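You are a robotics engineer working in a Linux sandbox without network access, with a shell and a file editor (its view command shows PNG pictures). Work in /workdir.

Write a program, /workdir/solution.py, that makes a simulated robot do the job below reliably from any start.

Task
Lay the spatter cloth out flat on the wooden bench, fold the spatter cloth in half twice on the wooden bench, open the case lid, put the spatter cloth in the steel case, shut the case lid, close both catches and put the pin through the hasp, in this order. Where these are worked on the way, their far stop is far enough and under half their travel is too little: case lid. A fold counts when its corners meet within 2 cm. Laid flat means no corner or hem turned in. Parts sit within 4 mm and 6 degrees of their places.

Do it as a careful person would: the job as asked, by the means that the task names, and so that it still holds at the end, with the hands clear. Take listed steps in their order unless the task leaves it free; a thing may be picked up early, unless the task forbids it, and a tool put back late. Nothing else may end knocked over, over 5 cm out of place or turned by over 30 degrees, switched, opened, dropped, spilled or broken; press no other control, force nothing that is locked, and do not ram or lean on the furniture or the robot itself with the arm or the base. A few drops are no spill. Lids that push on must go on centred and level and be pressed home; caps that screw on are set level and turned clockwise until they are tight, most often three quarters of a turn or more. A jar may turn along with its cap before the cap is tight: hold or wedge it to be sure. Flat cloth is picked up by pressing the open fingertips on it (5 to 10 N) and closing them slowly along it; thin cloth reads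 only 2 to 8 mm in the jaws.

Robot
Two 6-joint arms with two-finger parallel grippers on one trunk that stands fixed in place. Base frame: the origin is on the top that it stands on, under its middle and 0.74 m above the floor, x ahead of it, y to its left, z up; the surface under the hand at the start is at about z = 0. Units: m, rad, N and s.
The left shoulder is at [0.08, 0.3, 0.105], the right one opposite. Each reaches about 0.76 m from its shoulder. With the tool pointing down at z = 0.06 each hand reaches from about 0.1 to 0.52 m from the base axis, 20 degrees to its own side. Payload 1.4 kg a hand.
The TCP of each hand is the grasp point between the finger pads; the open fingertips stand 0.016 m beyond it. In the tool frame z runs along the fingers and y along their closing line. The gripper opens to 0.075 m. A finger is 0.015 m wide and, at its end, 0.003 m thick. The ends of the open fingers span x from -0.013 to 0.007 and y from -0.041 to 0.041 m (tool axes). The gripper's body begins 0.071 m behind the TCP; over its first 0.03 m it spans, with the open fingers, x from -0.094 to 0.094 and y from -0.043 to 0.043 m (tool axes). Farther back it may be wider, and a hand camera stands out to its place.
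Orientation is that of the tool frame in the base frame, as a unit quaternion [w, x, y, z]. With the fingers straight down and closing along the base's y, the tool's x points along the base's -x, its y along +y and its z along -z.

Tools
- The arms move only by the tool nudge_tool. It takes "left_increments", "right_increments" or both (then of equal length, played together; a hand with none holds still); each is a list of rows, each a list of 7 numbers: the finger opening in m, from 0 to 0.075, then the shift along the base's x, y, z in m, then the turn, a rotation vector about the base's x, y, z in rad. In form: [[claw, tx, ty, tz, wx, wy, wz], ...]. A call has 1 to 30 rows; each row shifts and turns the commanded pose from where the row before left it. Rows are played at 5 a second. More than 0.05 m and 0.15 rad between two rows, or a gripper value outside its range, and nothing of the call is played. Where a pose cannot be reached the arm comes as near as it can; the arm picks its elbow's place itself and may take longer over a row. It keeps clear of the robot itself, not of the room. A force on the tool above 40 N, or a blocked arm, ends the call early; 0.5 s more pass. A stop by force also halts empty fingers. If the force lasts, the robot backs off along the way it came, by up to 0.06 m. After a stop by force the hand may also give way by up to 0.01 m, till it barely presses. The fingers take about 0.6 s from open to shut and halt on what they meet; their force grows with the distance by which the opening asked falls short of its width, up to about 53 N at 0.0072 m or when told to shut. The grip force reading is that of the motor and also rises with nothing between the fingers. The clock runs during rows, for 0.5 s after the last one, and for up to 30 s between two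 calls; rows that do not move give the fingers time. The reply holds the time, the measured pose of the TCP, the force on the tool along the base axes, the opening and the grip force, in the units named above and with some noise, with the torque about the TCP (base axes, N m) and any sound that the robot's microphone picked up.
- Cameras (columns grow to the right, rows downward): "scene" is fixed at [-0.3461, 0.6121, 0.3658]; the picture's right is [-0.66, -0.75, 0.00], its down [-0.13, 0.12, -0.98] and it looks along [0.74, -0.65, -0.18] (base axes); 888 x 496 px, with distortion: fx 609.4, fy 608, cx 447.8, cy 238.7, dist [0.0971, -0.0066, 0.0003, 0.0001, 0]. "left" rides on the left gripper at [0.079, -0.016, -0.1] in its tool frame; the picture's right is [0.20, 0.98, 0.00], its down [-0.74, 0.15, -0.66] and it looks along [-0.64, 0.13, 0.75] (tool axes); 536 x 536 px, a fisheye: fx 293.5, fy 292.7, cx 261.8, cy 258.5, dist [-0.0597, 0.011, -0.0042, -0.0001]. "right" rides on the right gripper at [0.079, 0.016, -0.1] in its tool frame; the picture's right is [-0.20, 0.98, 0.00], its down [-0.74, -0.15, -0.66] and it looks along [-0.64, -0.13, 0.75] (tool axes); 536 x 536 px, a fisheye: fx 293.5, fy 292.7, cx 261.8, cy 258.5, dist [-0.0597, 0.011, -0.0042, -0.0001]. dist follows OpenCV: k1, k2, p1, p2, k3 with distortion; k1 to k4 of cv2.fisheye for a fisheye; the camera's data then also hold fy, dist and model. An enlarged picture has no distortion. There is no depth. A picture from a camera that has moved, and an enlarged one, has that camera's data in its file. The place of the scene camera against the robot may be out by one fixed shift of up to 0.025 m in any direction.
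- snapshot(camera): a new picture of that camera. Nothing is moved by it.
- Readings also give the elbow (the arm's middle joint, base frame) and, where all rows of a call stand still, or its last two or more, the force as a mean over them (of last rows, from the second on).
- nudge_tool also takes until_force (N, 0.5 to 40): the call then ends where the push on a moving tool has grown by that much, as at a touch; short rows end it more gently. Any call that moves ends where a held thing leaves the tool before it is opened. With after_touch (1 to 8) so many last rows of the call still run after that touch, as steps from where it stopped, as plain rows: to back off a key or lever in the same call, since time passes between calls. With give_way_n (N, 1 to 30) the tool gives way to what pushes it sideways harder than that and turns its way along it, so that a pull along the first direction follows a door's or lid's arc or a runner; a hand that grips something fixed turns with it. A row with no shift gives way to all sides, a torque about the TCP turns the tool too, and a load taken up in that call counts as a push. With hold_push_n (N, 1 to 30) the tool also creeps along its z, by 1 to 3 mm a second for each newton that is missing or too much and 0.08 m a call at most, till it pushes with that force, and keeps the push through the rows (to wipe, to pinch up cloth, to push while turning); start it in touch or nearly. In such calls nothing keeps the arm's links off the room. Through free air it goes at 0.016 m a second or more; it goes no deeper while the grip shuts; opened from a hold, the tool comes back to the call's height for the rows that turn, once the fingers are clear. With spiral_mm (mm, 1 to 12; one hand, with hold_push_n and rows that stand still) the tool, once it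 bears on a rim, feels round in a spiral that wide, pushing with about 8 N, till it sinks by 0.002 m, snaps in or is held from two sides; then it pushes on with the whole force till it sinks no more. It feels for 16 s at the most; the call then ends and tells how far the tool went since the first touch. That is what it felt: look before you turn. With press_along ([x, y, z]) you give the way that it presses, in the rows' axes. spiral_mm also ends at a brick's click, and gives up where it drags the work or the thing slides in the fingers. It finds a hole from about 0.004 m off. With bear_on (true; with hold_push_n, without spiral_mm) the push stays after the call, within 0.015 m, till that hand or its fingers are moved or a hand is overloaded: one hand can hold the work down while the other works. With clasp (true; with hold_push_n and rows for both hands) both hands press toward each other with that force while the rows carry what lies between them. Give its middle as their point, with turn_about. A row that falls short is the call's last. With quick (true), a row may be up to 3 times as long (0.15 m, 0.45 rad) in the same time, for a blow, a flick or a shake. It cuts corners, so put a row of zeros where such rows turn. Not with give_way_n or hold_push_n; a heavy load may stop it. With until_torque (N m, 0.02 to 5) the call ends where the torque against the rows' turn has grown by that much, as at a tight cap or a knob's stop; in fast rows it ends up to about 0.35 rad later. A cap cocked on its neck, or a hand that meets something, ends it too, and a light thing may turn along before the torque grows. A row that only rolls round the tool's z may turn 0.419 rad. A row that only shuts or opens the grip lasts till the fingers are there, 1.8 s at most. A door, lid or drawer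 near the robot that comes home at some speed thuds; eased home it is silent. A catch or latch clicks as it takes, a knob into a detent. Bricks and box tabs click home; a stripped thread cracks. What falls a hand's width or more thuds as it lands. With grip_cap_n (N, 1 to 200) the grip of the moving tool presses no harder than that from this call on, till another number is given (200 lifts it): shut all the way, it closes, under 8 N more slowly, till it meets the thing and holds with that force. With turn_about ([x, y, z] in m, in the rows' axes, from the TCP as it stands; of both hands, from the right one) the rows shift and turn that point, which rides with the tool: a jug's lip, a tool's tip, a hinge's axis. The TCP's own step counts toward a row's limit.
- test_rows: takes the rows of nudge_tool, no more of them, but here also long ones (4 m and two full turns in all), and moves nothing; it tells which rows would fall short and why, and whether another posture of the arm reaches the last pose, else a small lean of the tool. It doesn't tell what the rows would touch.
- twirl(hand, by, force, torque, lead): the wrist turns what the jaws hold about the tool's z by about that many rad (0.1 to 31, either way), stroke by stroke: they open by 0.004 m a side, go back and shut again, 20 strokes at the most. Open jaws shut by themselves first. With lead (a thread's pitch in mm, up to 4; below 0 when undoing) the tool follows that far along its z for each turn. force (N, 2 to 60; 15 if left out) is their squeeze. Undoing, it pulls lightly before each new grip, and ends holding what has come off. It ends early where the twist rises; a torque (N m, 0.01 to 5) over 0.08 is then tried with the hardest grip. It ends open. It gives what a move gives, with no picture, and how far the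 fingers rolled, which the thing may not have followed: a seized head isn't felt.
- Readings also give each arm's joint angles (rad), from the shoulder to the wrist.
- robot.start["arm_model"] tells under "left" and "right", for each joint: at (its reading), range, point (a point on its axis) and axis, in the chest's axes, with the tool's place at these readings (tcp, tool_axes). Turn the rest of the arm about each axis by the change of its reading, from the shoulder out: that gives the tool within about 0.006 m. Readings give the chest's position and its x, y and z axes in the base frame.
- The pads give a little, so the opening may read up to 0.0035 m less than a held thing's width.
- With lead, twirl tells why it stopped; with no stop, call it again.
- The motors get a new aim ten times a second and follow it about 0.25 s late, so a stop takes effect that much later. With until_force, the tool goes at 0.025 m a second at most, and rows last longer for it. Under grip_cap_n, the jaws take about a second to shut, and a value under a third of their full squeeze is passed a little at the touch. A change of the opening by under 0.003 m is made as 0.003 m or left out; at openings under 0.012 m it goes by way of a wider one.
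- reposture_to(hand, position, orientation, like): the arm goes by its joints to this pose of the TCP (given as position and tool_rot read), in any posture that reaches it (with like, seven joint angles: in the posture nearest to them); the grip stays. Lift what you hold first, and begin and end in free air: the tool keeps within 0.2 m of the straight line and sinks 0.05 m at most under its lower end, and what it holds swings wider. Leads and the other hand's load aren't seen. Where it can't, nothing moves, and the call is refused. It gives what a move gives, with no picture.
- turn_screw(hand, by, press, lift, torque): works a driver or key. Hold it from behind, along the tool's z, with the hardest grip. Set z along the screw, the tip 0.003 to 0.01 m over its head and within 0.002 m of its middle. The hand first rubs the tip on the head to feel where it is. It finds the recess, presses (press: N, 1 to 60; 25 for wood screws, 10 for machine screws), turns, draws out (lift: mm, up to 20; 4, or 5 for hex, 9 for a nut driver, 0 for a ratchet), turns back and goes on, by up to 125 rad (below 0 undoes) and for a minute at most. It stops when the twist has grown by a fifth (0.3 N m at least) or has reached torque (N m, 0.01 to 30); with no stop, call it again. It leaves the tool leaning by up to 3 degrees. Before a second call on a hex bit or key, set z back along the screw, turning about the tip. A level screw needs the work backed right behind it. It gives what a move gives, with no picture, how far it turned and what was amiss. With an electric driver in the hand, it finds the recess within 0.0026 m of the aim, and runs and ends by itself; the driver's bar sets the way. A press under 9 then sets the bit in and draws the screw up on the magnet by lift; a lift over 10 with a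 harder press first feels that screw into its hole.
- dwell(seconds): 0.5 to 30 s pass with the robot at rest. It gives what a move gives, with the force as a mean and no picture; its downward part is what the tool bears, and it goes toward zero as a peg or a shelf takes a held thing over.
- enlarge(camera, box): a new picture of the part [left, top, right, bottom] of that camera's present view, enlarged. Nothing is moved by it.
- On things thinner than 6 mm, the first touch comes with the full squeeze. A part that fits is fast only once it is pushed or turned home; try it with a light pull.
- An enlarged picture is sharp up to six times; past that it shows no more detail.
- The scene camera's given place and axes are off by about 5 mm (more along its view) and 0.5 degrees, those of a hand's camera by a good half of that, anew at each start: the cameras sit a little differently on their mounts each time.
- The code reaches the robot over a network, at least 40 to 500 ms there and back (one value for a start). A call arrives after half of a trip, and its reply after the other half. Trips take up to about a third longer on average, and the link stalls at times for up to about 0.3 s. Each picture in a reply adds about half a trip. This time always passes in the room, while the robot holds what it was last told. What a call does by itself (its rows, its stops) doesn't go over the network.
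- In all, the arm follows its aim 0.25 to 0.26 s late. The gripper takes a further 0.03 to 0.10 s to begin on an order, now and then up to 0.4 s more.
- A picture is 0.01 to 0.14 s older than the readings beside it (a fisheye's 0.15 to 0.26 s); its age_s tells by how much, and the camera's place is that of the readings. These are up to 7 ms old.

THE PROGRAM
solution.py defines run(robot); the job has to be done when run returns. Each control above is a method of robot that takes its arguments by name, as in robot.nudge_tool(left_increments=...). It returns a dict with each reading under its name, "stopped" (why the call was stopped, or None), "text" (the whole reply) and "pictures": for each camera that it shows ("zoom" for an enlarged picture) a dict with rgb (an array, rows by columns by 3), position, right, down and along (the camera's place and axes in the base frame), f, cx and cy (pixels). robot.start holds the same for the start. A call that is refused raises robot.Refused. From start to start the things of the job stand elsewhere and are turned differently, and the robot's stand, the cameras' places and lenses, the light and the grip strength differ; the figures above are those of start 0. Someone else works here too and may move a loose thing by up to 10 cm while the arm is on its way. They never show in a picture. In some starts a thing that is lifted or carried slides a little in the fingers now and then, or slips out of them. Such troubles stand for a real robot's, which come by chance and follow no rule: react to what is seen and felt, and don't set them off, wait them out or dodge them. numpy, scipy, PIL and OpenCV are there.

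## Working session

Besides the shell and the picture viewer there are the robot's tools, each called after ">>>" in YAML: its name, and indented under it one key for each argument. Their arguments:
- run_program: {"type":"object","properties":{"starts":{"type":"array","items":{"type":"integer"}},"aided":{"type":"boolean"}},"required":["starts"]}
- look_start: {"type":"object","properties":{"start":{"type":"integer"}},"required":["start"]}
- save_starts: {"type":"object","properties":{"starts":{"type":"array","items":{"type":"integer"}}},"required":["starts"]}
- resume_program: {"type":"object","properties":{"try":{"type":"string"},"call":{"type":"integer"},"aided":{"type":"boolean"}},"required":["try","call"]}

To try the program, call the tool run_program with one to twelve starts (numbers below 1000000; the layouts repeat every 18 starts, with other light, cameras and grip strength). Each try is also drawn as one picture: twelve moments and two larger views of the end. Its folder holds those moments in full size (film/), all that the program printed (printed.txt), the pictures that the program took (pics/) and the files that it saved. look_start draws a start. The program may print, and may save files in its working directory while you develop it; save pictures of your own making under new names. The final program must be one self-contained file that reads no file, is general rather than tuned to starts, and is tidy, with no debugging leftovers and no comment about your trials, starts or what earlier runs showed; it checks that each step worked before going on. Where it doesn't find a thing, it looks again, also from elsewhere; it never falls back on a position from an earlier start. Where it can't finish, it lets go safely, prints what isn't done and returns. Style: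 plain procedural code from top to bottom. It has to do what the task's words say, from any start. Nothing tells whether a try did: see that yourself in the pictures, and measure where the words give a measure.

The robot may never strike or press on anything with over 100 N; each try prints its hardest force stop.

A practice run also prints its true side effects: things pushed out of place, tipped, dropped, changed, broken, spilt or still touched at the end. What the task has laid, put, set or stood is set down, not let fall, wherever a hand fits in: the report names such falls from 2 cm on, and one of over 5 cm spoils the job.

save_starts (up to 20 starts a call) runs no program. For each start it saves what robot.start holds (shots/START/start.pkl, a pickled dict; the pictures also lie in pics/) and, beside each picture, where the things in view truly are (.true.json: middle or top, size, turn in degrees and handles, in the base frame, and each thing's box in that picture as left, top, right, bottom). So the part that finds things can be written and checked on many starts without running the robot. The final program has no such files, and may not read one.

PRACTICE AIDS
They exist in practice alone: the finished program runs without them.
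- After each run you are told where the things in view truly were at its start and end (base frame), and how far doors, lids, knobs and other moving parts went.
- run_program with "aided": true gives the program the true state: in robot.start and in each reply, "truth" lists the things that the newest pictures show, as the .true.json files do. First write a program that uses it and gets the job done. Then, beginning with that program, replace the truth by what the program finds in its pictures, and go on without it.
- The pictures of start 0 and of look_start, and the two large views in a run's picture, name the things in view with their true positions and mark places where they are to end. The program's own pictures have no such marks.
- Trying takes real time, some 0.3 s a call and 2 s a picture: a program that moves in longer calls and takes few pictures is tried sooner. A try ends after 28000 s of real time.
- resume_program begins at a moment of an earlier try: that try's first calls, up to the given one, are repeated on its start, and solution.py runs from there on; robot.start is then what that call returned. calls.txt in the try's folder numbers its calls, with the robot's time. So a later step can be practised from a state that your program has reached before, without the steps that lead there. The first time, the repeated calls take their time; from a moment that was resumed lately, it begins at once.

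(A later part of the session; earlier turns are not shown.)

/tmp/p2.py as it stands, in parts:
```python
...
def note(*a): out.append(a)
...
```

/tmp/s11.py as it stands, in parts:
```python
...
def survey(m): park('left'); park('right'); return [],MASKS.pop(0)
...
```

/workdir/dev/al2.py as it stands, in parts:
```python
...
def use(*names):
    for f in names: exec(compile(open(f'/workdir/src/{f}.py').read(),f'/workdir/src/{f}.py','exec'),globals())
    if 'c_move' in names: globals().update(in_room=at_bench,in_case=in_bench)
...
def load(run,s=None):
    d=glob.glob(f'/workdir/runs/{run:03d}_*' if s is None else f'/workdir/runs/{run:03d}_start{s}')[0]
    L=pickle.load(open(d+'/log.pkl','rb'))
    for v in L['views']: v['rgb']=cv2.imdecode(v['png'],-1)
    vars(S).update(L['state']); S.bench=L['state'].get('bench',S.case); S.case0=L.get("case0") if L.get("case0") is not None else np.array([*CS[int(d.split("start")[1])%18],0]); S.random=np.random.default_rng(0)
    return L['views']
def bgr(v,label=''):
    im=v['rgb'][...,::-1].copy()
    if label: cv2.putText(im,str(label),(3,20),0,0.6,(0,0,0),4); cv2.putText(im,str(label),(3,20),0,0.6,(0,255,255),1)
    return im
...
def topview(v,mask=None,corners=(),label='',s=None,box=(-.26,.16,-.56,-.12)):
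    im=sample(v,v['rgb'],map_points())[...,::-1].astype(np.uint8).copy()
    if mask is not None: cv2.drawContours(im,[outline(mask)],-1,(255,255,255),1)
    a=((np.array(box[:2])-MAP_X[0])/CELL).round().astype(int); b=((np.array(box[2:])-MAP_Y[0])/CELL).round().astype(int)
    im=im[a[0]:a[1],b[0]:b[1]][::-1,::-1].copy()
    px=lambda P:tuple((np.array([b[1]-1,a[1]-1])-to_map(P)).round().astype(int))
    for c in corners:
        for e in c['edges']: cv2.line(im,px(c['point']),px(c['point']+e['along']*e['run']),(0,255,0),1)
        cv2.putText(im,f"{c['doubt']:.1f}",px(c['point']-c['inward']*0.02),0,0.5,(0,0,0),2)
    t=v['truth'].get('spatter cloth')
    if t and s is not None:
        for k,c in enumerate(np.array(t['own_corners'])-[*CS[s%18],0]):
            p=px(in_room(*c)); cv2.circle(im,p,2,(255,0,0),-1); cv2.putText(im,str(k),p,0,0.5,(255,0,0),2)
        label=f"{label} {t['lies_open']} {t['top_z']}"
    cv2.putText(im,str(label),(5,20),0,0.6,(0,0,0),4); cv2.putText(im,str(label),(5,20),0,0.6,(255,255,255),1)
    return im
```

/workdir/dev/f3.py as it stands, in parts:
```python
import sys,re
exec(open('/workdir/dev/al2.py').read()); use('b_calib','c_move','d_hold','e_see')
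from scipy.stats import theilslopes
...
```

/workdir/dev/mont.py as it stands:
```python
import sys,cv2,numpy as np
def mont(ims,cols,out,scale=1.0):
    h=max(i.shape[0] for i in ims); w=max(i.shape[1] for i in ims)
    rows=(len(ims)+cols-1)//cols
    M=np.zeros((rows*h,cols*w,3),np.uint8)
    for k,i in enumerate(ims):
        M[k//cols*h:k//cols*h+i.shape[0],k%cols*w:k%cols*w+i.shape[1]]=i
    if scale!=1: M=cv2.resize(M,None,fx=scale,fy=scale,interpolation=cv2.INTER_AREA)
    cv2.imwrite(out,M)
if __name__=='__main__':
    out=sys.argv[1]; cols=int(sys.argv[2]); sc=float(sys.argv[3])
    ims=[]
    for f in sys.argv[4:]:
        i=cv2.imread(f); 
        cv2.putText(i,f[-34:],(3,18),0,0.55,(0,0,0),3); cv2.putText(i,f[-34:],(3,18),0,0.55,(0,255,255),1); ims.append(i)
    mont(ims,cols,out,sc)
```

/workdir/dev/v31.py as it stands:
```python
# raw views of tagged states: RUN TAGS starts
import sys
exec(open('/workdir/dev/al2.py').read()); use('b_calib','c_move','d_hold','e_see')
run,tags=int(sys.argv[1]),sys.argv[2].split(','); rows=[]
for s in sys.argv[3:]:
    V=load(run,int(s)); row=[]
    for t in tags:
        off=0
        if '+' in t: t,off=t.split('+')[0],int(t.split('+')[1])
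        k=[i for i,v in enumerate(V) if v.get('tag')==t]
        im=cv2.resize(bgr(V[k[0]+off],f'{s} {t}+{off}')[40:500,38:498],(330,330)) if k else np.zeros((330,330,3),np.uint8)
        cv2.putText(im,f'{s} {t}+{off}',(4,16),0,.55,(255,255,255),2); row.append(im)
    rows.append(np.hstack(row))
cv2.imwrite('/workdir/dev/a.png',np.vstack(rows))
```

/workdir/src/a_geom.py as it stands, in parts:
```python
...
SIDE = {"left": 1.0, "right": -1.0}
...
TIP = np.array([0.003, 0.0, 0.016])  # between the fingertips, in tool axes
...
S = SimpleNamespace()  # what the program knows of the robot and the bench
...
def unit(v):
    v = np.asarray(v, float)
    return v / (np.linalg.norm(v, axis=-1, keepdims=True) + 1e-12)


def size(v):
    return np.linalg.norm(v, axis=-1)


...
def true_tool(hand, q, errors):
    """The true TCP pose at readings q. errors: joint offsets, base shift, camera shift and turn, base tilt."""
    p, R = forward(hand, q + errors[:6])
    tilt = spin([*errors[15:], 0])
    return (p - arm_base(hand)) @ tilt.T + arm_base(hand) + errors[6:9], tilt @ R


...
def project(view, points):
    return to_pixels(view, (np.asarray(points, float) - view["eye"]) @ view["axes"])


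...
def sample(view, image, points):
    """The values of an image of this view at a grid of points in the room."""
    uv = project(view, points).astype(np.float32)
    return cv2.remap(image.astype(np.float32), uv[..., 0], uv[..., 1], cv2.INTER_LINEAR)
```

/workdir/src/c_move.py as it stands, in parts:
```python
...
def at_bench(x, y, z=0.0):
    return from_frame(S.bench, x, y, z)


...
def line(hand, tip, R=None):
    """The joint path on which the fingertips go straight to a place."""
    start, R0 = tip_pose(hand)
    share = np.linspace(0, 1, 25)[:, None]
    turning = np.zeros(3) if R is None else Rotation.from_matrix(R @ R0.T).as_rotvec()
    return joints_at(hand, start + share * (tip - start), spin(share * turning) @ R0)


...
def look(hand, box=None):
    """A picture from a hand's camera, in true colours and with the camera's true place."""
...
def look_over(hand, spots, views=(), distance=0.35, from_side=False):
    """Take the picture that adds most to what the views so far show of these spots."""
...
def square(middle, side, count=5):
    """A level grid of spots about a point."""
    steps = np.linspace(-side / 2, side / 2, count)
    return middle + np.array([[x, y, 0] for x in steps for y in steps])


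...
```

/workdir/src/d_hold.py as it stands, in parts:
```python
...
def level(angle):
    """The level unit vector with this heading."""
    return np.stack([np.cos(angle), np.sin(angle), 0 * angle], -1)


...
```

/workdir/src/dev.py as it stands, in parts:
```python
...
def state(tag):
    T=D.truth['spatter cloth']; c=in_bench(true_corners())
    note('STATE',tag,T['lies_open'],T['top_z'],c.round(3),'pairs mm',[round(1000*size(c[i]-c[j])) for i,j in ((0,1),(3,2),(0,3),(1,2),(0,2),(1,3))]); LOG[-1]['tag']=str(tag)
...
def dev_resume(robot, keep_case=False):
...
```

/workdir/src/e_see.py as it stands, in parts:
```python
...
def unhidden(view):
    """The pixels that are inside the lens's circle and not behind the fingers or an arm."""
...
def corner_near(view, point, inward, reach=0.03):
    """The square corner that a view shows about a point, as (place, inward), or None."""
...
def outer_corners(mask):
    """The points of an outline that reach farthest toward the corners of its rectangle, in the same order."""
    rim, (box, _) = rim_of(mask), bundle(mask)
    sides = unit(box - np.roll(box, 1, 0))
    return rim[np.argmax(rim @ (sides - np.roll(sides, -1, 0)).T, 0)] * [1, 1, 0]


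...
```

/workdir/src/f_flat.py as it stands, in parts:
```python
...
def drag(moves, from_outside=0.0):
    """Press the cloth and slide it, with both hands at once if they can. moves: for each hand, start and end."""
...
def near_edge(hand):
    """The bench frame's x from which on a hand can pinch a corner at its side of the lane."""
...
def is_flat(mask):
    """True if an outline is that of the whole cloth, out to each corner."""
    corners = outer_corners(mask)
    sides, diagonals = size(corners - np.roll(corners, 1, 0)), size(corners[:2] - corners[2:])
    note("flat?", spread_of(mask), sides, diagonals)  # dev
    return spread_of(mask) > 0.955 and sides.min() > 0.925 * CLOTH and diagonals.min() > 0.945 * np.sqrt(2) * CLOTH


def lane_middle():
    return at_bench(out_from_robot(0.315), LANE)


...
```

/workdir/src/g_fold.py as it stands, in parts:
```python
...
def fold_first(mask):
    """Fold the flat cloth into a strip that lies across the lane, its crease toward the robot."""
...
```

```bash
cd /workdir; cat > /tmp/f4.py <<'E'
import re,glob,numpy as np
rows=[]
def corners(l): return np.array(eval(re.search(r'(\[\[.*\]\])',l)[1]))
def tipof(l): return np.array(eval(re.search(r'tip (\S+)',l)[1]))
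for d in sorted(glob.glob('/workdir/runs/04[4-7]_start*')):
    L=open(d+'/log.txt').read().split('\n')
    for i,l in enumerate(L):
        if 'lay_sheet/let_go/fingers r' not in l: continue
        nx=[k for k in range(i,len(L)) if 'STATE flat' in L[k]]
        if not nx: continue
        m=re.search(r'\] STATE (\w+) (\S+) (\S+) (\S+) pairs mm (\S+)',L[nx[0]]); f=np.array(eval(m[4]))
        if float(m[2])<.9: continue
        o=np.argsort((np.arctan2(*(f-f.mean(0))[:,1::-1].T)-np.pi/2)%(2*np.pi)); f=1000*f[o]
        if min(np.linalg.norm(f[2]-f[3]),np.linalg.norm(f[0]-f[3])+10,np.linalg.norm(f[1]-f[2])+15)<294: continue
        u=(f[2]-f[3]); u[2]=0; u/=np.linalg.norm(u); v=np.array([u[1],-u[0],0])
        idl=f[3]+303*v; idr=f[2]+303*v
        kh=max(k for k in range(i) if 'view' in L[k] and L[k].split('view')[1].split()[2].endswith('hang'))
        kp=max(k for k in range(i) if 'take_corners/pinch r' in L[k]); kb=max(k for k in range(kp) if 'pinch/bear_down r' in L[k])
        out=f"{d[14:]:13s}"
        for h,c,ide in (('r',f[1],idr),('l',f[0],idl)):
            th=tipof([x for x in L[:kh] if f' {h} ' in x and ' tip ' in x][-1]); ch=corners(L[kh]); ch=ch[np.argmin(np.linalg.norm(ch-th,axis=1))]
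            tb=tipof(L[kb] if h=='r' else L[kb-1]); cb=corners(L[kb+1]); cb=cb[np.argmin(np.linalg.norm(cb-tb,axis=1))]
            tr=tipof(l if h=='r' else L[i-1])
            w=re.search(r' w (\S+)',[x for x in L[:kh] if f' {h} ' in x and ' tip ' in x][-1])[1]
            out+=f" |{h} off {(c-ide).round()} pre {(1000*(cb-tb)).round()} hang {(1000*(ch-th)).round()} rel {(c-1000*tr)[:2].round()} z{1000*tr[2]:.0f} w{1e4*float(w):.0f}"
        rows.append((np.linalg.norm(f[1,:2]-f[3,:2]),out))
for r in sorted(rows): print(f'{r[0]:.0f}',re.sub(r' +',' ',re.sub(r'\. *(?=[ \]])','',r[1])))
E
python3 /tmp/f4.py
```

```text
409 044_start109 |r off [20 10 -3] pre [ -5 -20 -1] hang [-2 -9 1] rel [-38 -12] z30 w23 |l off [-3 -6 0] pre [-13 20 1] hang [ 3 12 -5] rel [-38 5] z30 w23
409 044_start109 |r off [17 12 -3] pre [-14 -13 -2] hang [-1 -5 -2] rel [-38 -8] z29 w20 |l off [-0 1 0] pre [-11 20 1] hang [ 3 17 -3] rel [-39 12] z28 w23
410 045_start0 |r off [19 8 0] pre [ -9 -13 -1] hang [ 7 -8 -4] rel [-27 -17] z28 w22 |l off [-3 -3 0] pre [-8 13 4] hang [ 9 11 -5] rel [-34 14] z31 w22
411 044_start109 |r off [13 12 -3] pre [-10 -2 -1] hang [-3 6 2] rel [-39 -7] z28 w20 |l off [ 9 -1 1] pre [-9 22 0] hang [ 4 12 -4] rel [-25 17] z29 w23
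412 045_start110 |r off [14 13 0] pre [-11 -17 -1] hang [ -1 -16 -5] rel [-21 -11] z28 w23 |l off [11 -5 14] pre [-4 21 4] hang [-11 8 11] rel [-17 11] z27 w21
412 047_start205 |r off [12 13 0] pre [ -2 -19 2] hang [ 4 -6 1] rel [-19 -10] z28 w21 |l off [5 2 0] pre [-8 16 1] hang [ 12 13 -12] rel [-28 12] z28 w23
412 047_start198 |r off [10 17 0] pre [ -3 -11 -2] hang [ 2 6 -3] rel [-16 -3] z29 w18 |l off [ 1 -0 1] pre [-11 22 1] hang [ 6 11 -5] rel [-34 18] z27 w23
412 046_start108 |r off [17 7 0] pre [-15 -10 -3] hang [-4 -6 -4] rel [-34 -8] z29 w23 |l off [-3 -4 0] pre [-9 17 1] hang [ 5 9 -6] rel [-40 15] z29 w26
415 044_start10 |r off [ 8 11 -1] pre [-11 -12 0] hang [ 4 -10 -1] rel [-26 -12] z28 w25 |l off [-0 2 0] pre [-12 16 0] hang [ 1 12 -17] rel [-35 19] z33 w22
415 046_start109 |r off [ 8 12 0] pre [-10 -13 -1] hang [-0 -7 -1] rel [-24 -9] z27 w20 |l off [2 4 0] pre [-13 19 0] hang [ 4 14 -6] rel [-34 14] z26 w23
415 045_start6 |r off [13 10 0] pre [ -3 -13 2] hang [ 8 -6 -1] rel [-16 -9] z28 w23 |l off [3 2 0] pre [-8 16 -1] hang [ 8 12 -9] rel [-28 21] z28 w23
415 047_start204 |r off [16 6 0] pre [-11 -13 -0] hang [-1 -7 -1] rel [-32 -13] z28 w27 |l off [-4 -4 0] pre [-10 22 -1] hang [ 4 11 -7] rel [-38 19] z33 w27
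416 045_start7 |r off [ 7 12 0] pre [-12 -14 0] hang [-2 -5 -0] rel [-27 -13] z28 w20 |l off [2 5 0] pre [-4 20 2] hang [ 6 13 -4] rel [-31 16] z30 w23
418 045_start121 |r off [ 6 12 0] pre [-12 -13 -2] hang [ 1 -12 -3] rel [-31 -8] z28 w22 |l off [ 9 -6 16] pre [-7 21 6] hang [-9 10 5] rel [-28 13] z28 w18
418 044_start4 |r off [15 -1 0] pre [ -6 -16 4] hang [ 3 -13 0] rel [-19 -11] z29 w23 |l off [-0 -6 0] pre [-6 22 2] hang [ 7 12 -2] rel [-32 17] z27 w23
419 045_start6 |r off [6 9 0] pre [ 0 -19 2] hang [ 8 -9 -1] rel [-19 -18] z29 w20 |l off [-1 3 0] pre [-10 19 -0] hang [ 4 12 -4] rel [-34 14] z30 w23
419 047_start210 |r off [5 9 2] pre [-12 -12 2] hang [ 2 -10 1] rel [-30 -14] z28 w24 |l off [12 2 2] pre [-5 14 1] hang [ 15 8 -11] rel [-26 21] z26 w23
419 045_start16 |r off [6 9 0] pre [-10 -15 -2] hang [-3 -5 -4] rel [-26 -20] z28 w27 |l off [-0 1 0] pre [-0 25 1] hang [-1 13 -3] rel [-36 10] z29 w26
420 044_start0 |r off [7 9 0] pre [-8 -7 -1] hang [ 7 -3 -3] rel [-22 -12] z27 w26 |l off [-2 -1 0] pre [-7 15 3] hang [ 9 14 -4] rel [-31 18] z34 w24
420 044_start0 |r off [ 6 11 0] pre [-6 -8 -1] hang [ 9 -7 -3] rel [-23 -14] z28 w26 |l off [-2 -0 0] pre [-7 18 3] hang [10 15 -6] rel [-34 18] z30 w22
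420 044_start0 |r off [ 4 10 0] pre [ -7 -14 -1] hang [ 8 -9 -3] rel [-33 -15] z28 w26 |l off [-3 -2 0] pre [-5 15 3] hang [ 9 12 -6] rel [-33 11] z30 w26
420 045_start6 |r off [6 9 0] pre [ -8 -11 2] hang [ 9 -10 -1] rel [-21 -13] z29 w23 |l off [-0 1 0] pre [-9 18 -1] hang [ 5 11 -5] rel [-35 17] z29 w23
421 046_start120 |r off [ 2 11 0] pre [ -8 -16 4] hang [ -0 -11 1] rel [-33 -13] z28 w25 |l off [5 4 6] pre [-9 22 -2] hang [ -7 9 -21] rel [-37 19] z31 w22
421 047_start210 |r off [ 5 11 1] pre [-10 -10 4] hang [ 3 -10 0] rel [-31 -14] z28 w24 |l off [6 3 4] pre [-4 14 2] hang [ 5 12 -20] rel [-27 23] z30 w23
421 044_start116 |r off [ 1 12 0] pre [-14 -13 -0] hang [ 1 -6 -2] rel [-17 -17] z29 w23 |l off [ 7 3 10] pre [ 7 21 7] hang [-4 14 3] rel [-8 7] z27 w19
421 045_start109 |r off [ 1 12 1] pre [-16 -15 -2] hang [ -1 -13 -1] rel [-39 -10] z28 w26 |l off [11 3 14] pre [-9 19 1] hang [-8 10 4] rel [-34 18] z28 w26
421 045_start121 |r off [-1 14 1] pre [-11 -17 -2] hang [ -0 -11 -3] rel [-39 10] z29 w22 |l off [ 13 -29 19] pre [-2 21 -3] hang [-12 5 6] rel [-19 3] z29 w29
421 045_start115 |r off [5 7 0] pre [-12 -16 3] hang [ -2 -10 2] rel [-30 -14] z28 w25 |l off [10 -4 15] pre [-6 18 2] hang [-9 10 6] rel [-16 15] z31 w23
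421 044_start115 |r off [9 4 1] pre [-10 -17 3] hang [ -1 -11 2] rel [-26 -18] z28 w23 |l off [-3 -1 0] pre [-7 16 3] hang [ 5 14 -6] rel [-36 20] z30 w23
421 046_start115 |r off [6 4 2] pre [-10 -17 2] hang [ -1 -11 0] rel [-33 -12] z28 w23 |l off [1 1 0] pre [-5 16 3] hang [ 10 15 -12] rel [-32 19] z28 w23
421 045_start10 |r off [ 4 8 -3] pre [-13 -10 1] hang [ 6 -12 -3] rel [-33 -13] z28 w25 |l off [-4 -5 0] pre [-10 16 1] hang [ 3 7 -5] rel [-36 7] z28 w22
422 046_start4 |r off [ 6 7 -1] pre [ -5 -16 2] hang [ 3 -6 -0] rel [-21 -18] z29 w21 |l off [-0 -0 0] pre [-11 19 2] hang [ 8 13 -5] rel [-34 16] z28 w23
422 047_start210 |r off [-0 14 1] pre [-10 -12 2] hang [ 2 -11 2] rel [-38 -3] z28 w27 |l off [5 1 0] pre [-4 19 10] hang [ 5 21 -14] rel [-28 24] z25 w27
422 046_start10 |r off [3 8 2] pre [-10 -12 0] hang [ 4 -11 -2] rel [-29 -11] z28 w24 |l off [1 3 0] pre [-10 16 1] hang [ 5 11 -7] rel [-34 20] z29 w22
422 047_start215 |r off [2 6 1] pre [-12 -14 -2] hang [ 1 -13 -4] rel [-35 -13] z29 w22 |l off [13 1 1] pre [-13 19 1] hang [ 1 10 -5] rel [-22 16] z26 w22
422 044_start115 |r off [11 2 3] pre [-10 -18 5] hang [ -1 -11 0] rel [-26 -21] z28 w23 |l off [-4 -3 0] pre [-9 11 2] hang [ 5 11 -3] rel [-36 10] z27 w23
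422 047_start201 |r off [ 5 7 -1] pre [-16 -12 1] hang [ -0 -12 -2] rel [-36 -12] z28 w22 |l off [-1 -1 0] pre [-7 24 -1] hang [-1 12 -7] rel [-38 20] z28 w22
422 044_start6 |r off [5 7 1] pre [ -2 -15 2] hang [ 8 -5 -1] rel [-23 -11] z28 w23 |l off [ 7 -0 0] pre [-9 17 -0] hang [ 4 8 -6] rel [-29 19] z25 w23
423 045_start4 |r off [-0 9 2] pre [-7 -8 0] hang [-8 2 14] rel [-42 -12] z29 w25 |l off [ 2 -4 0] pre [-14 13 5] hang [ 7 8 -5] rel [-29 4] z29 w23
423 046_start16 |r off [ 2 10 1] pre [-11 -13 -2] hang [ -3 -12 -1] rel [-32 -12] z30 w25 |l off [ 8 -4 14] pre [-5 18 18] hang [-10 16 5] rel [-27 18] z28 w21
424 047_start210 |r off [-0 10 0] pre [-10 -11 5] hang [ 1 -12 1] rel [-34 -15] z29 w27 |l off [9 2 9] pre [-4 15 1] hang [-4 15 4] rel [-29 18] z26 w25
424 047_start211 |r off [1 7 0] pre [-12 -10 0] hang [ 0 -10 -2] rel [-33 -10] z28 w23 |l off [3 3 3] pre [-4 23 -1] hang [ 6 14 -8] rel [-36 23] z28 w25
424 046_start116 |r off [4 5 0] pre [-13 -13 -2] hang [ 0 -13 -0] rel [-28 -18] z30 w21 |l off [19 2 0] pre [-11 21 3] hang [ 5 14 -5] rel [-14 20] z30 w25
424 047_start202 |r off [-0 10 0] pre [ -2 -18 0] hang [ 4 -11 -2] rel [-21 -16] z30 w24 |l off [ 2 -2 7] pre [-15 17 2] hang [-11 9 4] rel [-13 12] z29 w21
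424 044_start108 |r off [4 4 2] pre [-17 -9 -3] hang [ -6 -11 -2] rel [-36 -12] z28 w26 |l off [ 1 -2 0] pre [-10 21 1] hang [ 6 12 -6] rel [-34 21] z28 w26
424 044_start115 |r off [1 7 6] pre [-12 -13 2] hang [-7 -5 10] rel [-34 -14] z29 w21 |l off [-3 -2 0] pre [-4 19 3] hang [ 7 16 -6] rel [-37 16] z26 w23
424 044_start7 |r off [ 2 10 0] pre [-11 -13 -1] hang [-2 -7 -2] rel [-32 -14] z28 w23 |l off [ 8 -0 9] pre [-8 15 2] hang [11 19 -8] rel [-28 20] z25 w23
425 044_start111 |r off [-1 3 -1] pre [-16 -15 2] hang [ -5 -12 -0] rel [-39 -12] z28 w26 |l off [ 11 5 -10] pre [-10 21 -2] hang [ 3 13 -11] rel [-28 22] z28 w24
425 045_start108 |r off [3 5 0] pre [-15 -10 -3] hang [ -6 -11 -1] rel [-36 -12] z28 w23 |l off [-2 -2 0] pre [-9 20 0] hang [ 5 10 -6] rel [-36 21] z28 w23
425 047_start198 |r off [2 4 0] pre [ -8 -13 -3] hang [ 1 -11 -1] rel [-31 -14] z27 w23 |l off [-2 -1 0] pre [-11 18 2] hang [ 6 10 -5] rel [-36 18] z31 w23
425 045_start121 |r off [-1 9 0] pre [ -7 -17 0] hang [ -2 -13 -3] rel [-37 -8] z28 w25 |l off [ 7 -7 14] pre [-7 24 16] hang [-15 7 9] rel [-28 15] z26 w25
425 047_start215 |r off [3 3 4] pre [ -8 -16 -1] hang [ -4 -13 1] rel [-33 -18] z30 w22 |l off [-0 -1 0] pre [-11 22 0] hang [ 1 10 -4] rel [-39 15] z27 w22
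425 047_start206 |r off [2 5 0] pre [-11 -18 1] hang [ 1 -11 -3] rel [-33 -7] z29 w22 |l off [ 3 -6 2] pre [-7 20 1] hang [ 2 6 -2] rel [-22 17] z26 w22
426 046_start0 |r off [-1 4 0] pre [ -9 -16 -2] hang [ 8 -14 -3] rel [-29 -16] z28 w26 |l off [12 -4 1] pre [-5 13 4] hang [ 9 9 -4] rel [-24 14] z29 w24
426 046_start115 |r off [ 4 3 -3] pre [-11 -11 3] hang [-1 -8 1] rel [-31 -17] z30 w23 |l off [ 1 -2 5] pre [-7 12 2] hang [ 5 11 -4] rel [-31 20] z28 w23
426 046_start6 |r off [ 1 3 -4] pre [ -2 -16 2] hang [ 7 -11 -1] rel [-28 -18] z28 w26 |l off [-2 -0 0] pre [-10 20 -1] hang [ 5 12 -5] rel [-34 17] z30 w26
426 044_start7 |r off [1 5 0] pre [-12 -15 -0] hang [ -2 -12 -1] rel [-34 -17] z29 w23 |l off [4 1 0] pre [-10 14 3] hang [ 7 10 -5] rel [-27 20] z32 w23
427 044_start4 |r off [2 3 0] pre [ -7 -15 1] hang [ 2 -14 -0] rel [-31 -14] z28 w23 |l off [-2 -6 0] pre [-8 17 1] hang [ 7 10 -4] rel [-36 16] z28 w21
427 047_start199 |r off [3 2 3] pre [ -8 -16 -1] hang [ -8 -11 5] rel [-31 -19] z27 w18 |l off [11 -9 16] pre [-9 21 1] hang [-12 0 7] rel [-13 11] z26 w17
428 044_start7 |r off [2 4 0] pre [-10 -10 0] hang [-2 -6 -2] rel [-32 -14] z29 w20 |l off [-1 -0 0] pre [-9 18 3] hang [ 8 13 -6] rel [-36 23] z27 w23
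428 044_start6 |r off [1 2 0] pre [ -5 -16 1] hang [ 5 -13 2] rel [-27 -20] z29 w23 |l off [ 1 -2 0] pre [-11 19 -0] hang [ 5 11 -6] rel [-35 17] z30 w23
429 046_start117 |r off [ 13 -21 -18] pre [-20 -14 2] hang [ -6 -13 -1] rel [-41 -13] z29 w22 |l off [ 5 -17 4] pre [-8 20 1] hang [-9 7 4] rel [-38 17] z27 w19
```

```bash
cd /workdir; for s in 047_start198 047_start204 046_start108 046_start109 045_start7; do echo $s; grep "STATE flat\|STATE fold1" runs/$s/log.txt | cut -c1-60; done; sed -n 1,60p src/x24.py
```

```text
047_start198
[62 t=104 w=193] STATE flat 0.3 0.048 [[0.027,-0.192,0.001],
[157 t=271 w=494] STATE flat 0.99 0.009 [[-0.232,-0.179,0.00
[197 t=333 w=631] STATE flat 0.56 0.022 [[-0.155,-0.178,0.00
[237 t=403 w=767] STATE flat 1 0.017 [[-0.231,-0.178,0.002],
[285 t=476 w=943] STATE fold1 0.53 0.014 [[0.016,-0.173,0.00
047_start204
[59 t=92 w=185] STATE flat 0.29 0.061 [[-0.008,-0.224,0.001]
[157 t=268 w=528] STATE flat 0.99 0.017 [[-0.283,-0.178,0.00
[200 t=336 w=715] STATE fold1 0.51 0.019 [[-0.033,-0.179,0.0
046_start108
[17 t=26 w=46] STATE flat 0.3 0.048 [[0.027,-0.192,0.001],[0
[117 t=209 w=560] STATE flat 1 0.017 [[-0.236,-0.181,0.001],
[163 t=287 w=846] STATE fold1 0.51 0.035 [[-0.019,-0.161,0.0
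[204 t=365 w=1116] STATE flat 0.84 0.019 [[0.008,-0.151,0.00
[267 t=476 w=1414] STATE flat 0.84 0.019 [[0.013,-0.155,0.00
[283 t=509 w=1470] STATE flat 0.62 0.02 [[-0.118,-0.171,0.00
046_start109
[15 t=27 w=51] STATE flat 0.29 0.072 [[-0.028,-0.282,0.001],
[146 t=280 w=735] STATE flat 0.99 0.017 [[-0.204,-0.178,0.00
[187 t=352 w=918] STATE flat 0.97 0.014 [[-0.201,-0.18,0.001
[226 t=428 w=1121] STATE flat 0.96 0.014 [[-0.2,-0.182,0.001
[267 t=502 w=1303] STATE flat 0.96 0.013 [[-0.203,-0.188,0.0
[306 t=576 w=1474] STATE flat 0.99 0.013 [[-0.208,-0.194,0.0
[350 t=663 w=1718] STATE fold1 0.51 0.021 [[0.043,-0.175,0.0
045_start7
[15 t=25 w=44] STATE flat 0.28 0.066 [[0.026,-0.277,0.002],[
[127 t=223 w=546] STATE flat 0.97 0.014 [[-0.277,-0.18,0.001
[170 t=300 w=754] STATE fold1 0.5 0.021 [[-0.044,-0.165,0.00
[224 t=407 w=1038] STATE flat 0.31 0.048 [[-0.106,-0.233,0.0
[442 t=793 w=2041] STATE flat 0.43 0.032 [[-0.263,-0.483,0.0


def spread4():
    c = true_corners(); return size(c[:, None] - c).max()
FORCE = []
_is_folded, _raise_ridge, _halves_match = is_folded, raise_ridge, halves_match
def is_folded(mask, length):
    own = _is_folded(mask, length); c = true_corners(); d = np.sort(size(c[:, None] - c), 1)
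    kind = 'strip' if length > .2 else 'packet'
    note('JUDGE', kind, own, 1000 * (d[:, 1].max() if length > .2 else spread4()))
    if own and kind in FORCE: FORCE[:] = [kind + '!']
    return own and kind + '!' not in FORCE
def raise_ridge(point, way):
    ok = _raise_ridge(point, way)
    if 'tent' in FORCE: FORCE.clear(); return False
    return ok
def halves_match(way, least, most):
    ok = _halves_match(way, least, most)
    if 'pinch' in FORCE: FORCE.clear(); return False
    return ok
_unfold = unfold
def unfold(mask):
    if FORCE and FORCE[0][-1] == '!': FORCE.clear()
    note('UNFOLD'); _unfold(mask)
def main(robot):
    global LIMIT
    dev_start(robot); LIMIT = 780
    k = STARTS.index(D.start) if D.start in STARTS else 0
    FORCE[:] = ['strip', 'tent', 'tent', 'pinch', 'pinch'][k:k + 1]; note('KIND', FORCE)
    fold_twice()
    open_lid(); stow(); note('DONE')
STARTS = [6, 10, 108, 0, 115, 7, 109, 16, 4, 116, 120, 117]
```

```bash
cd /workdir; cat > src/x27.py <<'E'


def peek(tag, corner):
    look_over('right', square(corner + 0.02 * level(S.bench[2] + np.pi / 4), 0.06), distance=0.17); state(tag)
def main(robot):
    dev_resume(robot); S.near = {hand: near_edge(hand) for hand in SIDE}
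    S.trim = {"left": 0.0, "right": -0.0025}; S.tilt = dict.fromkeys(SIDE, 0.0)
    views, mask = survey(lane_middle()); state('flat')
    corners = outer_corners(mask); corner = corners[1]; inward = unit(corners[3] - corners[1])
    peek('p0', corner)
    start = corner + 0.06 * inward
    drag({'right': (start, start + 0.03 * inward)})
    peek('p1', corner)
    seen = corner_near(look('right'), corner + 0.015 * inward, inward); note('seen', seen[0] if seen else None)
    start = (seen[0] if seen else corner + 0.015 * inward) * [1, 1, 0] + 0.016 * inward
    drag({'right': (start, corner + 0.005 * inward)})
    peek('p2', corner)
    views, mask = survey(lane_middle()); state('flat2'); is_flat(mask)
    fold_first(mask)
    views, mask = survey(lane_middle()); state('fold1')
E
python3 dev/mk.py x27 47
```

```text
(no output)
```

>>> resume_program:
  try: "047_start204"
  call: 157
  aided: true

```text
start 204: the program ran to its end; ended at 416 s after 90 calls; force stops 0; side effects: none; picture: runs/049_start204/film.png
truly, at the start (base frame, m): spatter cloth middle [0.368, -0.192, 0.018], its own corners [[0.412, -0.129, 0.001], [0.441, -0.28, 0.001], [0.406, -0.24, 0.039], [0.276, -0.101, 0.001]], 29% lying open; wooden bench top [0.345, 0.2, 0.0], turned 90.0 degrees; case lid middle [0.42, 0.088, 0.054], turned to -0.0 degrees (shut 0.0, open 102.0); steel case top [0.42, 0.095, 0.004], turned 0.0 degrees; locking pin middle [0.229, 0.214, 0.008], turned 146.0 degrees; clamp nut middle [0.395, 0.332, 0.022], turned -90.0 degrees; bracket rib middle [0.485, 0.34, 0.041], turned -90.0 degrees; clamp nut middle [0.32, 0.332, 0.022], turned -90.0 degrees; clamp strap middle [0.425, 0.39, 0.025], turned -90.0 degrees; heel pin middle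 [0.31, 0.39, 0.025], turned -90.0 degrees; stop pin middle [0.25, 0.334, 0.035], turned -90.0 degrees; clamp strap middle [0.425, 0.446, 0.025], turned -90.0 degrees; stop pin middle [0.25, 0.39, 0.035], turned -90.0 degrees; heel pin middle [0.31, 0.446, 0.025], turned -90.0 degrees; tee weld sample middle [0.345, -0.465, 0.022], turned -90.0 degrees; stop pin middle [0.25, 0.446, 0.035], turned -90.0 degrees
truly, at the end (base frame, m): spatter cloth middle [0.312, -0.234, 0.002], its own corners [[0.386, -0.081, 0.001], [0.386, -0.082, 0.003], [0.382, -0.385, 0.017], [0.363, -0.377, 0.014]], 51% lying open; wooden bench top [0.345, 0.2, 0.0], turned 90.0 degrees; case lid middle [0.42, 0.088, 0.054], turned to -0.0 degrees (shut 0.0, open 102.0); locking pin middle [0.229, 0.214, 0.008], turned 146.0 degrees; stop pin middle [0.25, 0.334, 0.035], turned -90.0 degrees; stop pin middle [0.25, 0.39, 0.035], turned -90.0 degrees; clamp nut middle [0.32, 0.332, 0.022], turned -90.0 degrees; butt weld sample middle [0.26, -0.439, 0.018], turned -90.0 degrees; heel pin middle [0.31, 0.39, 0.025], turned -90.0 degrees; stop pin middle [0.25, 0.446, 0.035], turned -90.0 degrees; tee weld sample middle [0.345, -0.465, 0.022], turned -90.0 degrees; heel pin middle [0.31, 0.446, 0.025], turned -90.0 degrees; clamp nut middle [0.395, 0.332, 0.022], turned -90.0 degrees; lap weld sample middle [0.26, -0.502, 0.018], turned -90.0 degrees; clamp strap middle [0.425, 0.39, 0.025], turned -90.0 degrees; corner weld sample middle [0.345, -0.545, 0.022], turned -90.0 degrees
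truly, parts that move: case lid turns from 0 (shut) to 102 (open) degrees: -0 at the start, -0 to -0 on the way, -0 at the end; near case catch turns from 0 (shut) to 50 (open) degrees: 50 at the start, 50 to 50 on the way, 50 at the end; far case catch turns from 0 (shut) to 50 (open) degrees: 50 at the start, 50 to 50 on the way, 50 at the end
```

```bash
cd /workdir; grep "STATE\|seen\|flat?\|drag " runs/049_start204/log.txt | cut -c1-220; python3 dev/v31.py 49 p0,p1,p2,hang 204
```

```text
[11 t=284 w=584] STATE flat 0.99 0.017 [[-0.283,-0.178,0.001],[0.024,-0.19,0.001],[0.008,-0.496,0.001],[-0.279,-0.474,0.001]] pairs mm [307.0,288.0,296.0,306.0,431.0,415.0]
[13 t=287 w=589] STATE p0 0.99 0.017 [[-0.283,-0.178,0.001],[0.024,-0.19,0.001],[0.008,-0.496,0.001],[-0.279,-0.474,0.001]] pairs mm [307.0,288.0,296.0,306.0,431.0,415.0]
[13 t=287 w=589] drag right 0.01699 [-0.2379,-0.4442,0.0] [-0.2164,-0.4233,0.0]
[23 t=302 w=621] STATE p1 0.97 0.017 [[-0.283,-0.178,0.001],[0.024,-0.19,0.001],[0.008,-0.496,0.001],[-0.269,-0.462,0.001]] pairs mm [307.0,279.0,284.0,306.0,431.0,400.0]
[24 t=302 w=622] seen [0.1379,-0.3779,0.0]
[24 t=302 w=622] drag right 0.2627 [-0.2703,-0.4623,0.0] [-0.2774,-0.4825,0.0]
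[35 t=320 w=655] STATE p2 1 0.01 [[-0.284,-0.178,0.001],[0.022,-0.191,0.001],[0.01,-0.495,0.001],[-0.275,-0.468,0.001]] pairs mm [306.0,286.0,290.0,304.0,432.0,406.0]
[45 t=339 w=683] STATE flat2 1 0.01 [[-0.284,-0.178,0.001],[0.022,-0.191,0.001],[0.01,-0.495,0.001],[-0.275,-0.468,0.001]] pairs mm [306.0,286.0,290.0,304.0,432.0,406.0]
[45 t=339 w=683] flat? 1.012 [0.3023,0.307,0.291,0.2992] [0.4266,0.4215]
[74 t=375 w=844] STATE hang 0.13 0.175 [[0.052,-0.189,0.024],[0.058,-0.181,0.034],[0.036,-0.484,0.023],[0.016,-0.475,0.031]] pairs mm [14.0,23.0,288.0,304.0,295.0,297.0]
[79 t=384 w=913] STATE draped 0.48 0.033 [[-0.034,-0.176,0.001],[-0.034,-0.177,0.003],[-0.037,-0.481,0.016],[-0.056,-0.472,0.014]] pairs mm [2.0,21.0,297.0,304.0,305.0,296.0]
[90 t=416 w=970] STATE fold1 0.51 0.018 [[-0.034,-0.176,0.001],[-0.034,-0.177,0.003],[-0.038,-0.48,0.017],[-0.057,-0.472,0.014]] pairs mm [2.0,21.0,297.0,303.0,304.0,296.0]
```

View /workdir/dev/a.png

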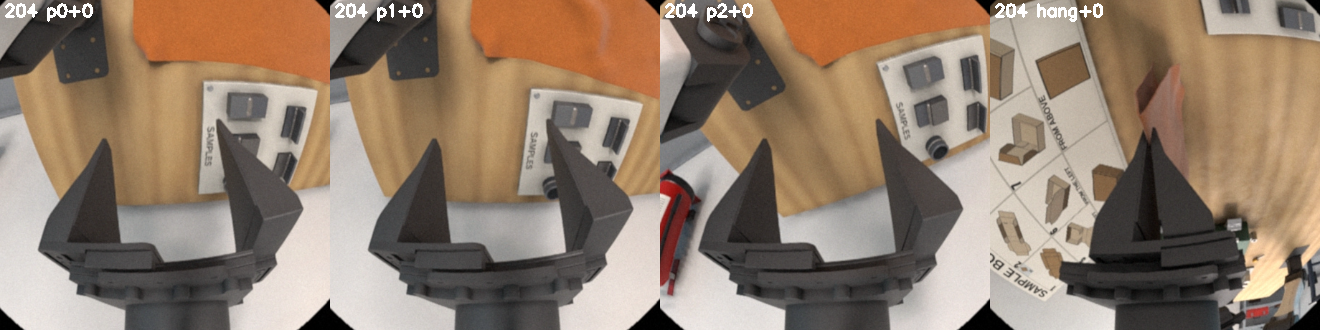

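```bash
cd /workdir; cat > /tmp/f5.py <<'E'
exec(open('/workdir/dev/al2.py').read()); use('b_calib','c_move','d_hold','e_see')
rows=[]
for run,s in ((45,7),(46,108),(47,198),(47,204),(45,0),(47,206),(47,211),(46,6)):
    V=load(run,s); k=[i for i,v in enumerate(V) if v.get('tag')=='fold1'][0]; j=max(i for i in range(k) if V[i].get('tag')=='flat')
    ks=[i for i in range(j) if 'take_corners' in V[i]['where']][-6:]; row=[]
    for h in ('right','left'):
      for i in ks:
        v=V[i]
        if v['hand']!=h: continue
        p,R=true_tool(h,v['q'],S.errors[h]); tip=p+R@TIP
        t=at_bench(*(np.array(v['truth']['spatter cloth']['own_corners'])-S.case0).T); P=t[np.argmin(size(t-tip*[1,1,0]))]
        c=tip*[1,1,0]; u=project(v,c[None])[0]; hh=int(.05/size(v['eye']-c)*293)
        im=cv2.resize(cv2.getRectSubPix(bgr(v),(2*hh,2*hh),tuple(map(float,u))),(240,240),interpolation=cv2.INTER_CUBIC)
        pp=(project(v,P[None])[0]-u+hh)*240/(2*hh); cv2.circle(im,tuple(pp.round().astype(int)),2,(255,0,0),-1)
        cv2.putText(im,f"{run} {s} {h[0]} z{R[0,2]:.1f},{R[1,2]:.1f} x{R[0,0]:.1f},{R[1,0]:.1f}",(4,16),0,.45,(255,255,255),1); row.append(im)
    rows.append(np.hstack(row))
cv2.imwrite('/workdir/dev/a.png',np.vstack(rows))
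E
python3 /tmp/f5.py
```

```text
(no output)
```

View /workdir/dev/a.png

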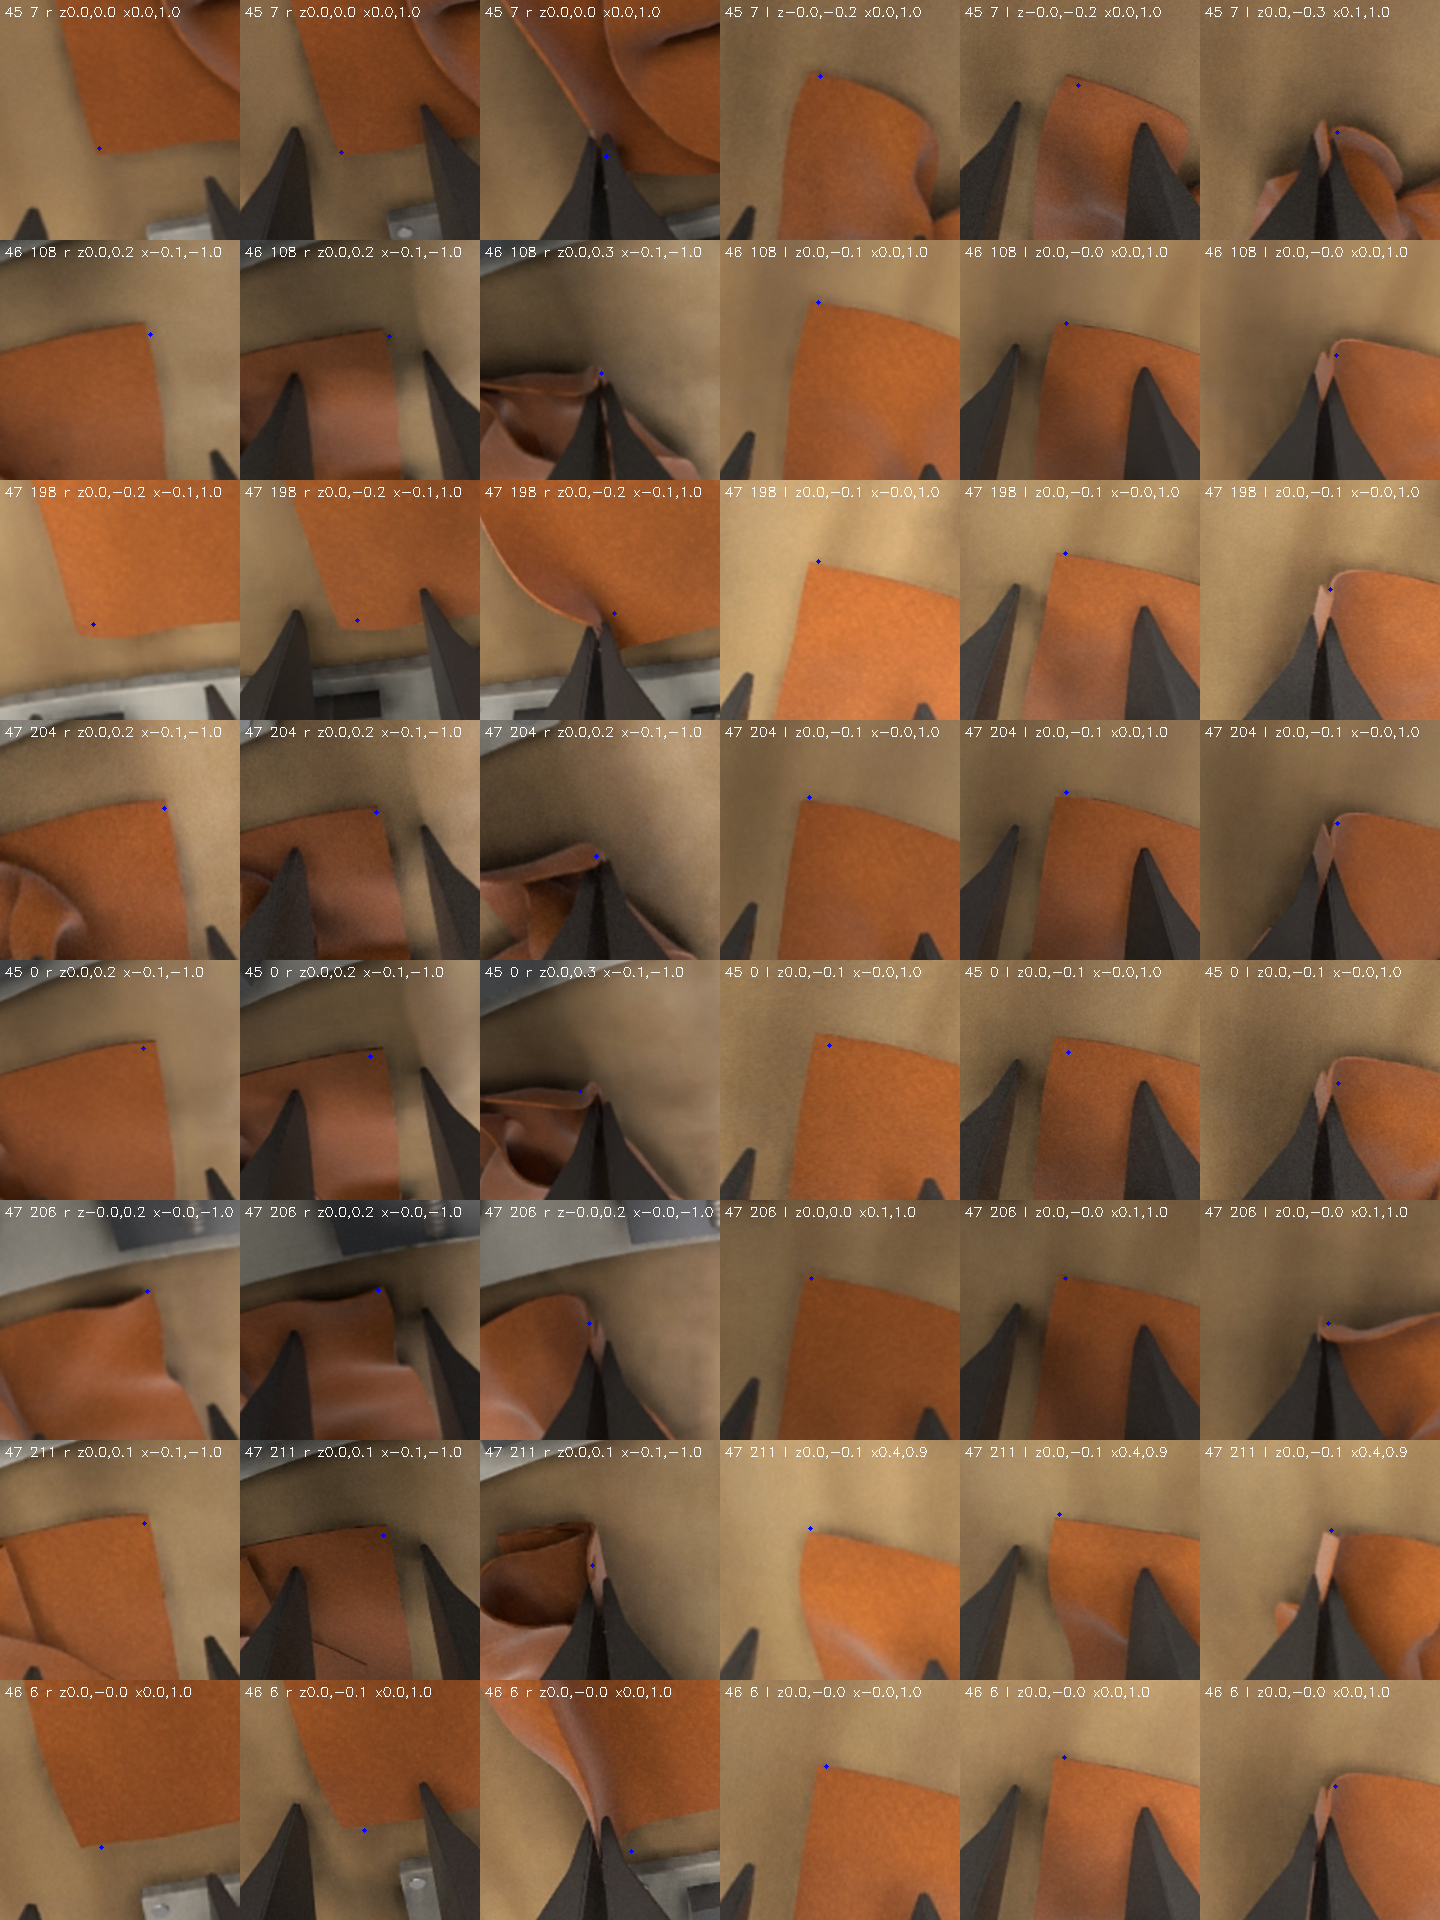

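```bash
cd /workdir; for r in $(ls runs | cut -c1-3 | sort -u); do f=$(ls runs/${r}_*/solution.py 2>/dev/null | head -1); n=$(ls -d runs/${r}_* | wc -l); echo "$r n=$n $(grep -h '^INSET\|^BITE\|^RELEASE' $f | sed 's/#.*//' | tr '\n' ';')"; done | sed -n 14,60p
```

```text
016 n=12 INSET = 0.018  ;BITE, GAP = 0.038, 0.012  ;
017 n=12 
018 n=12 INSET = 0.018  ;BITE, GAP = 0.038, 0.012  ;
019 n=1 INSET = 0.018  ;BITE, GAP = 0.038, 0.012  ;
020 n=12 INSET = 0.018  ;BITE, GAP = 0.038, 0.012  ;
021 n=12 RELEASE = 0.022  ;INSET = 0.018  ;BITE, GAP = 0.038, 0.012  ;
022 n=1 RELEASE = 0.022  ;INSET = 0.018  ;BITE, GAP = 0.038, 0.012  ;
023 n=1 RELEASE = 0.022  ;INSET = 0.018  ;BITE, GAP = 0.038, 0.012  ;
024 n=1 RELEASE = 0.022  ;INSET = 0.018  ;BITE, GAP = 0.038, 0.012  ;
025 n=1 RELEASE = 0.022  ;INSET = 0.018  ;BITE, GAP = 0.038, 0.012  ;
026 n=1 RELEASE = 0.022  ;INSET = 0.018  ;BITE, GAP = 0.038, 0.012  ;
027 n=12 RELEASE = 0.029  ;INSET = 0.018  ;BITE, GAP = 0.038, 0.012  ;
028 n=12 RELEASE = 0.029  ;INSET = 0.018  ;BITE, GAP = 0.038, 0.012  ;
029 n=1 RELEASE = 0.029  ;INSET = 0.018  ;BITE, GAP = 0.038, 0.012  ;
030 n=1 RELEASE = 0.029  ;INSET = 0.018  ;BITE, GAP = 0.038, 0.012  ;
031 n=12 RELEASE = 0.029  ;INSET = 0.018  ;BITE, GAP = 0.038, 0.012  ;
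032 n=12 RELEASE = 0.029  ;INSET = 0.018  ;BITE, GAP = 0.038, 0.012  ;
033 n=12 RELEASE = 0.029  ;INSET = 0.018  ;BITE, GAP = 0.038, 0.012  ;
034 n=1 RELEASE = 0.029  ;INSET = 0.018  ;BITE, GAP = 0.038, 0.012  ;
035 n=1 RELEASE = 0.029  ;INSET = 0.018  ;BITE, GAP = 0.038, 0.012  ;
036 n=1 RELEASE = 0.029  ;INSET = 0.018  ;BITE, GAP = 0.038, 0.012  ;
037 n=1 RELEASE = 0.029  ;INSET = 0.018  ;BITE, GAP = 0.038, 0.012  ;
038 n=1 RELEASE = 0.029  ;INSET = 0.018  ;BITE, GAP = 0.038, 0.012  ;
039 n=1 RELEASE = 0.029  ;INSET = 0.018  ;BITE, GAP = 0.038, 0.012  ;
040 n=1 RELEASE = 0.029  ;INSET = 0.018  ;BITE, GAP = 0.038, 0.012  ;
041 n=1 RELEASE = 0.029  ;INSET = 0.018  ;BITE, GAP = 0.038, 0.012  ;
042 n=12 RELEASE = 0.029  ;INSET = 0.018  ;BITE, GAP = 0.038, 0.012  ;
043 n=12 RELEASE = 0.029  ;INSET = 0.018  ;BITE, GAP = 0.038, 0.012  ;
044 n=12 RELEASE = 0.029  ;INSET = 0.018  ;BITE, GAP = 0.038, 0.012  ;
045 n=12 RELEASE = 0.029  ;INSET = 0.018  ;BITE, GAP = 0.038, 0.012  ;
046 n=12 RELEASE = 0.029  ;INSET = 0.018  ;BITE, GAP = 0.038, 0.012  ;
047 n=12 RELEASE = 0.029  ;INSET = 0.018  ;BITE, GAP = 0.038, 0.012  ;
048 n=1 RELEASE = 0.029  ;INSET = 0.018  ;BITE, GAP = 0.038, 0.012  ;
049 n=1 RELEASE = 0.029  ;INSET = 0.018  ;BITE, GAP = 0.038, 0.012  ;
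```

```bash
cd /workdir; cat > /tmp/f6.py <<'E'
exec(open('/workdir/dev/al2.py').read()); use('b_calib','c_move','d_hold','e_see')
ims=[]
X,Y=np.arange(.45,-.55,-.002),np.arange(.0,-.9,-.002)
for run,s in ((49,204),(47,214),(47,199)):
    V=[v for v in load(run,s) if v.get('hand') and v['rgb'].shape[0]==536 and 'look_over' in v['where'] or 'peek' in v['where']]
    P=at_bench(X[:,None],Y,0); acc=[]
    for v in V[:30]:
        m=sample(v,unhidden(v),P)>.99; a=sample(v,v['rgb'],P).astype(np.float32); a[~m]=np.nan; acc.append(a)
    im=np.nan_to_num(np.nanmedian(acc,0))[...,::-1].astype(np.uint8).copy()
    for y in (-.65,-.7,-.75): cv2.line(im,(int(-y/.002),0),(int(-y/.002),30),(255,0,255),1)
    for x in (.2,.25,.3): cv2.line(im,(0,int((.45-x)/.002)),(30,int((.45-x)/.002)),(255,0,255),1)
    ims.append(im)
cv2.imwrite('/workdir/dev/a.png',np.hstack(ims))
E
python3 /tmp/f6.py 2>&1 | tail -3
```

```text
/tmp/f6.py:9: RuntimeWarning: All-NaN slice encountered
  im=np.nan_to_num(np.nanmedian(acc,0))[...,::-1].astype(np.uint8).copy()
```

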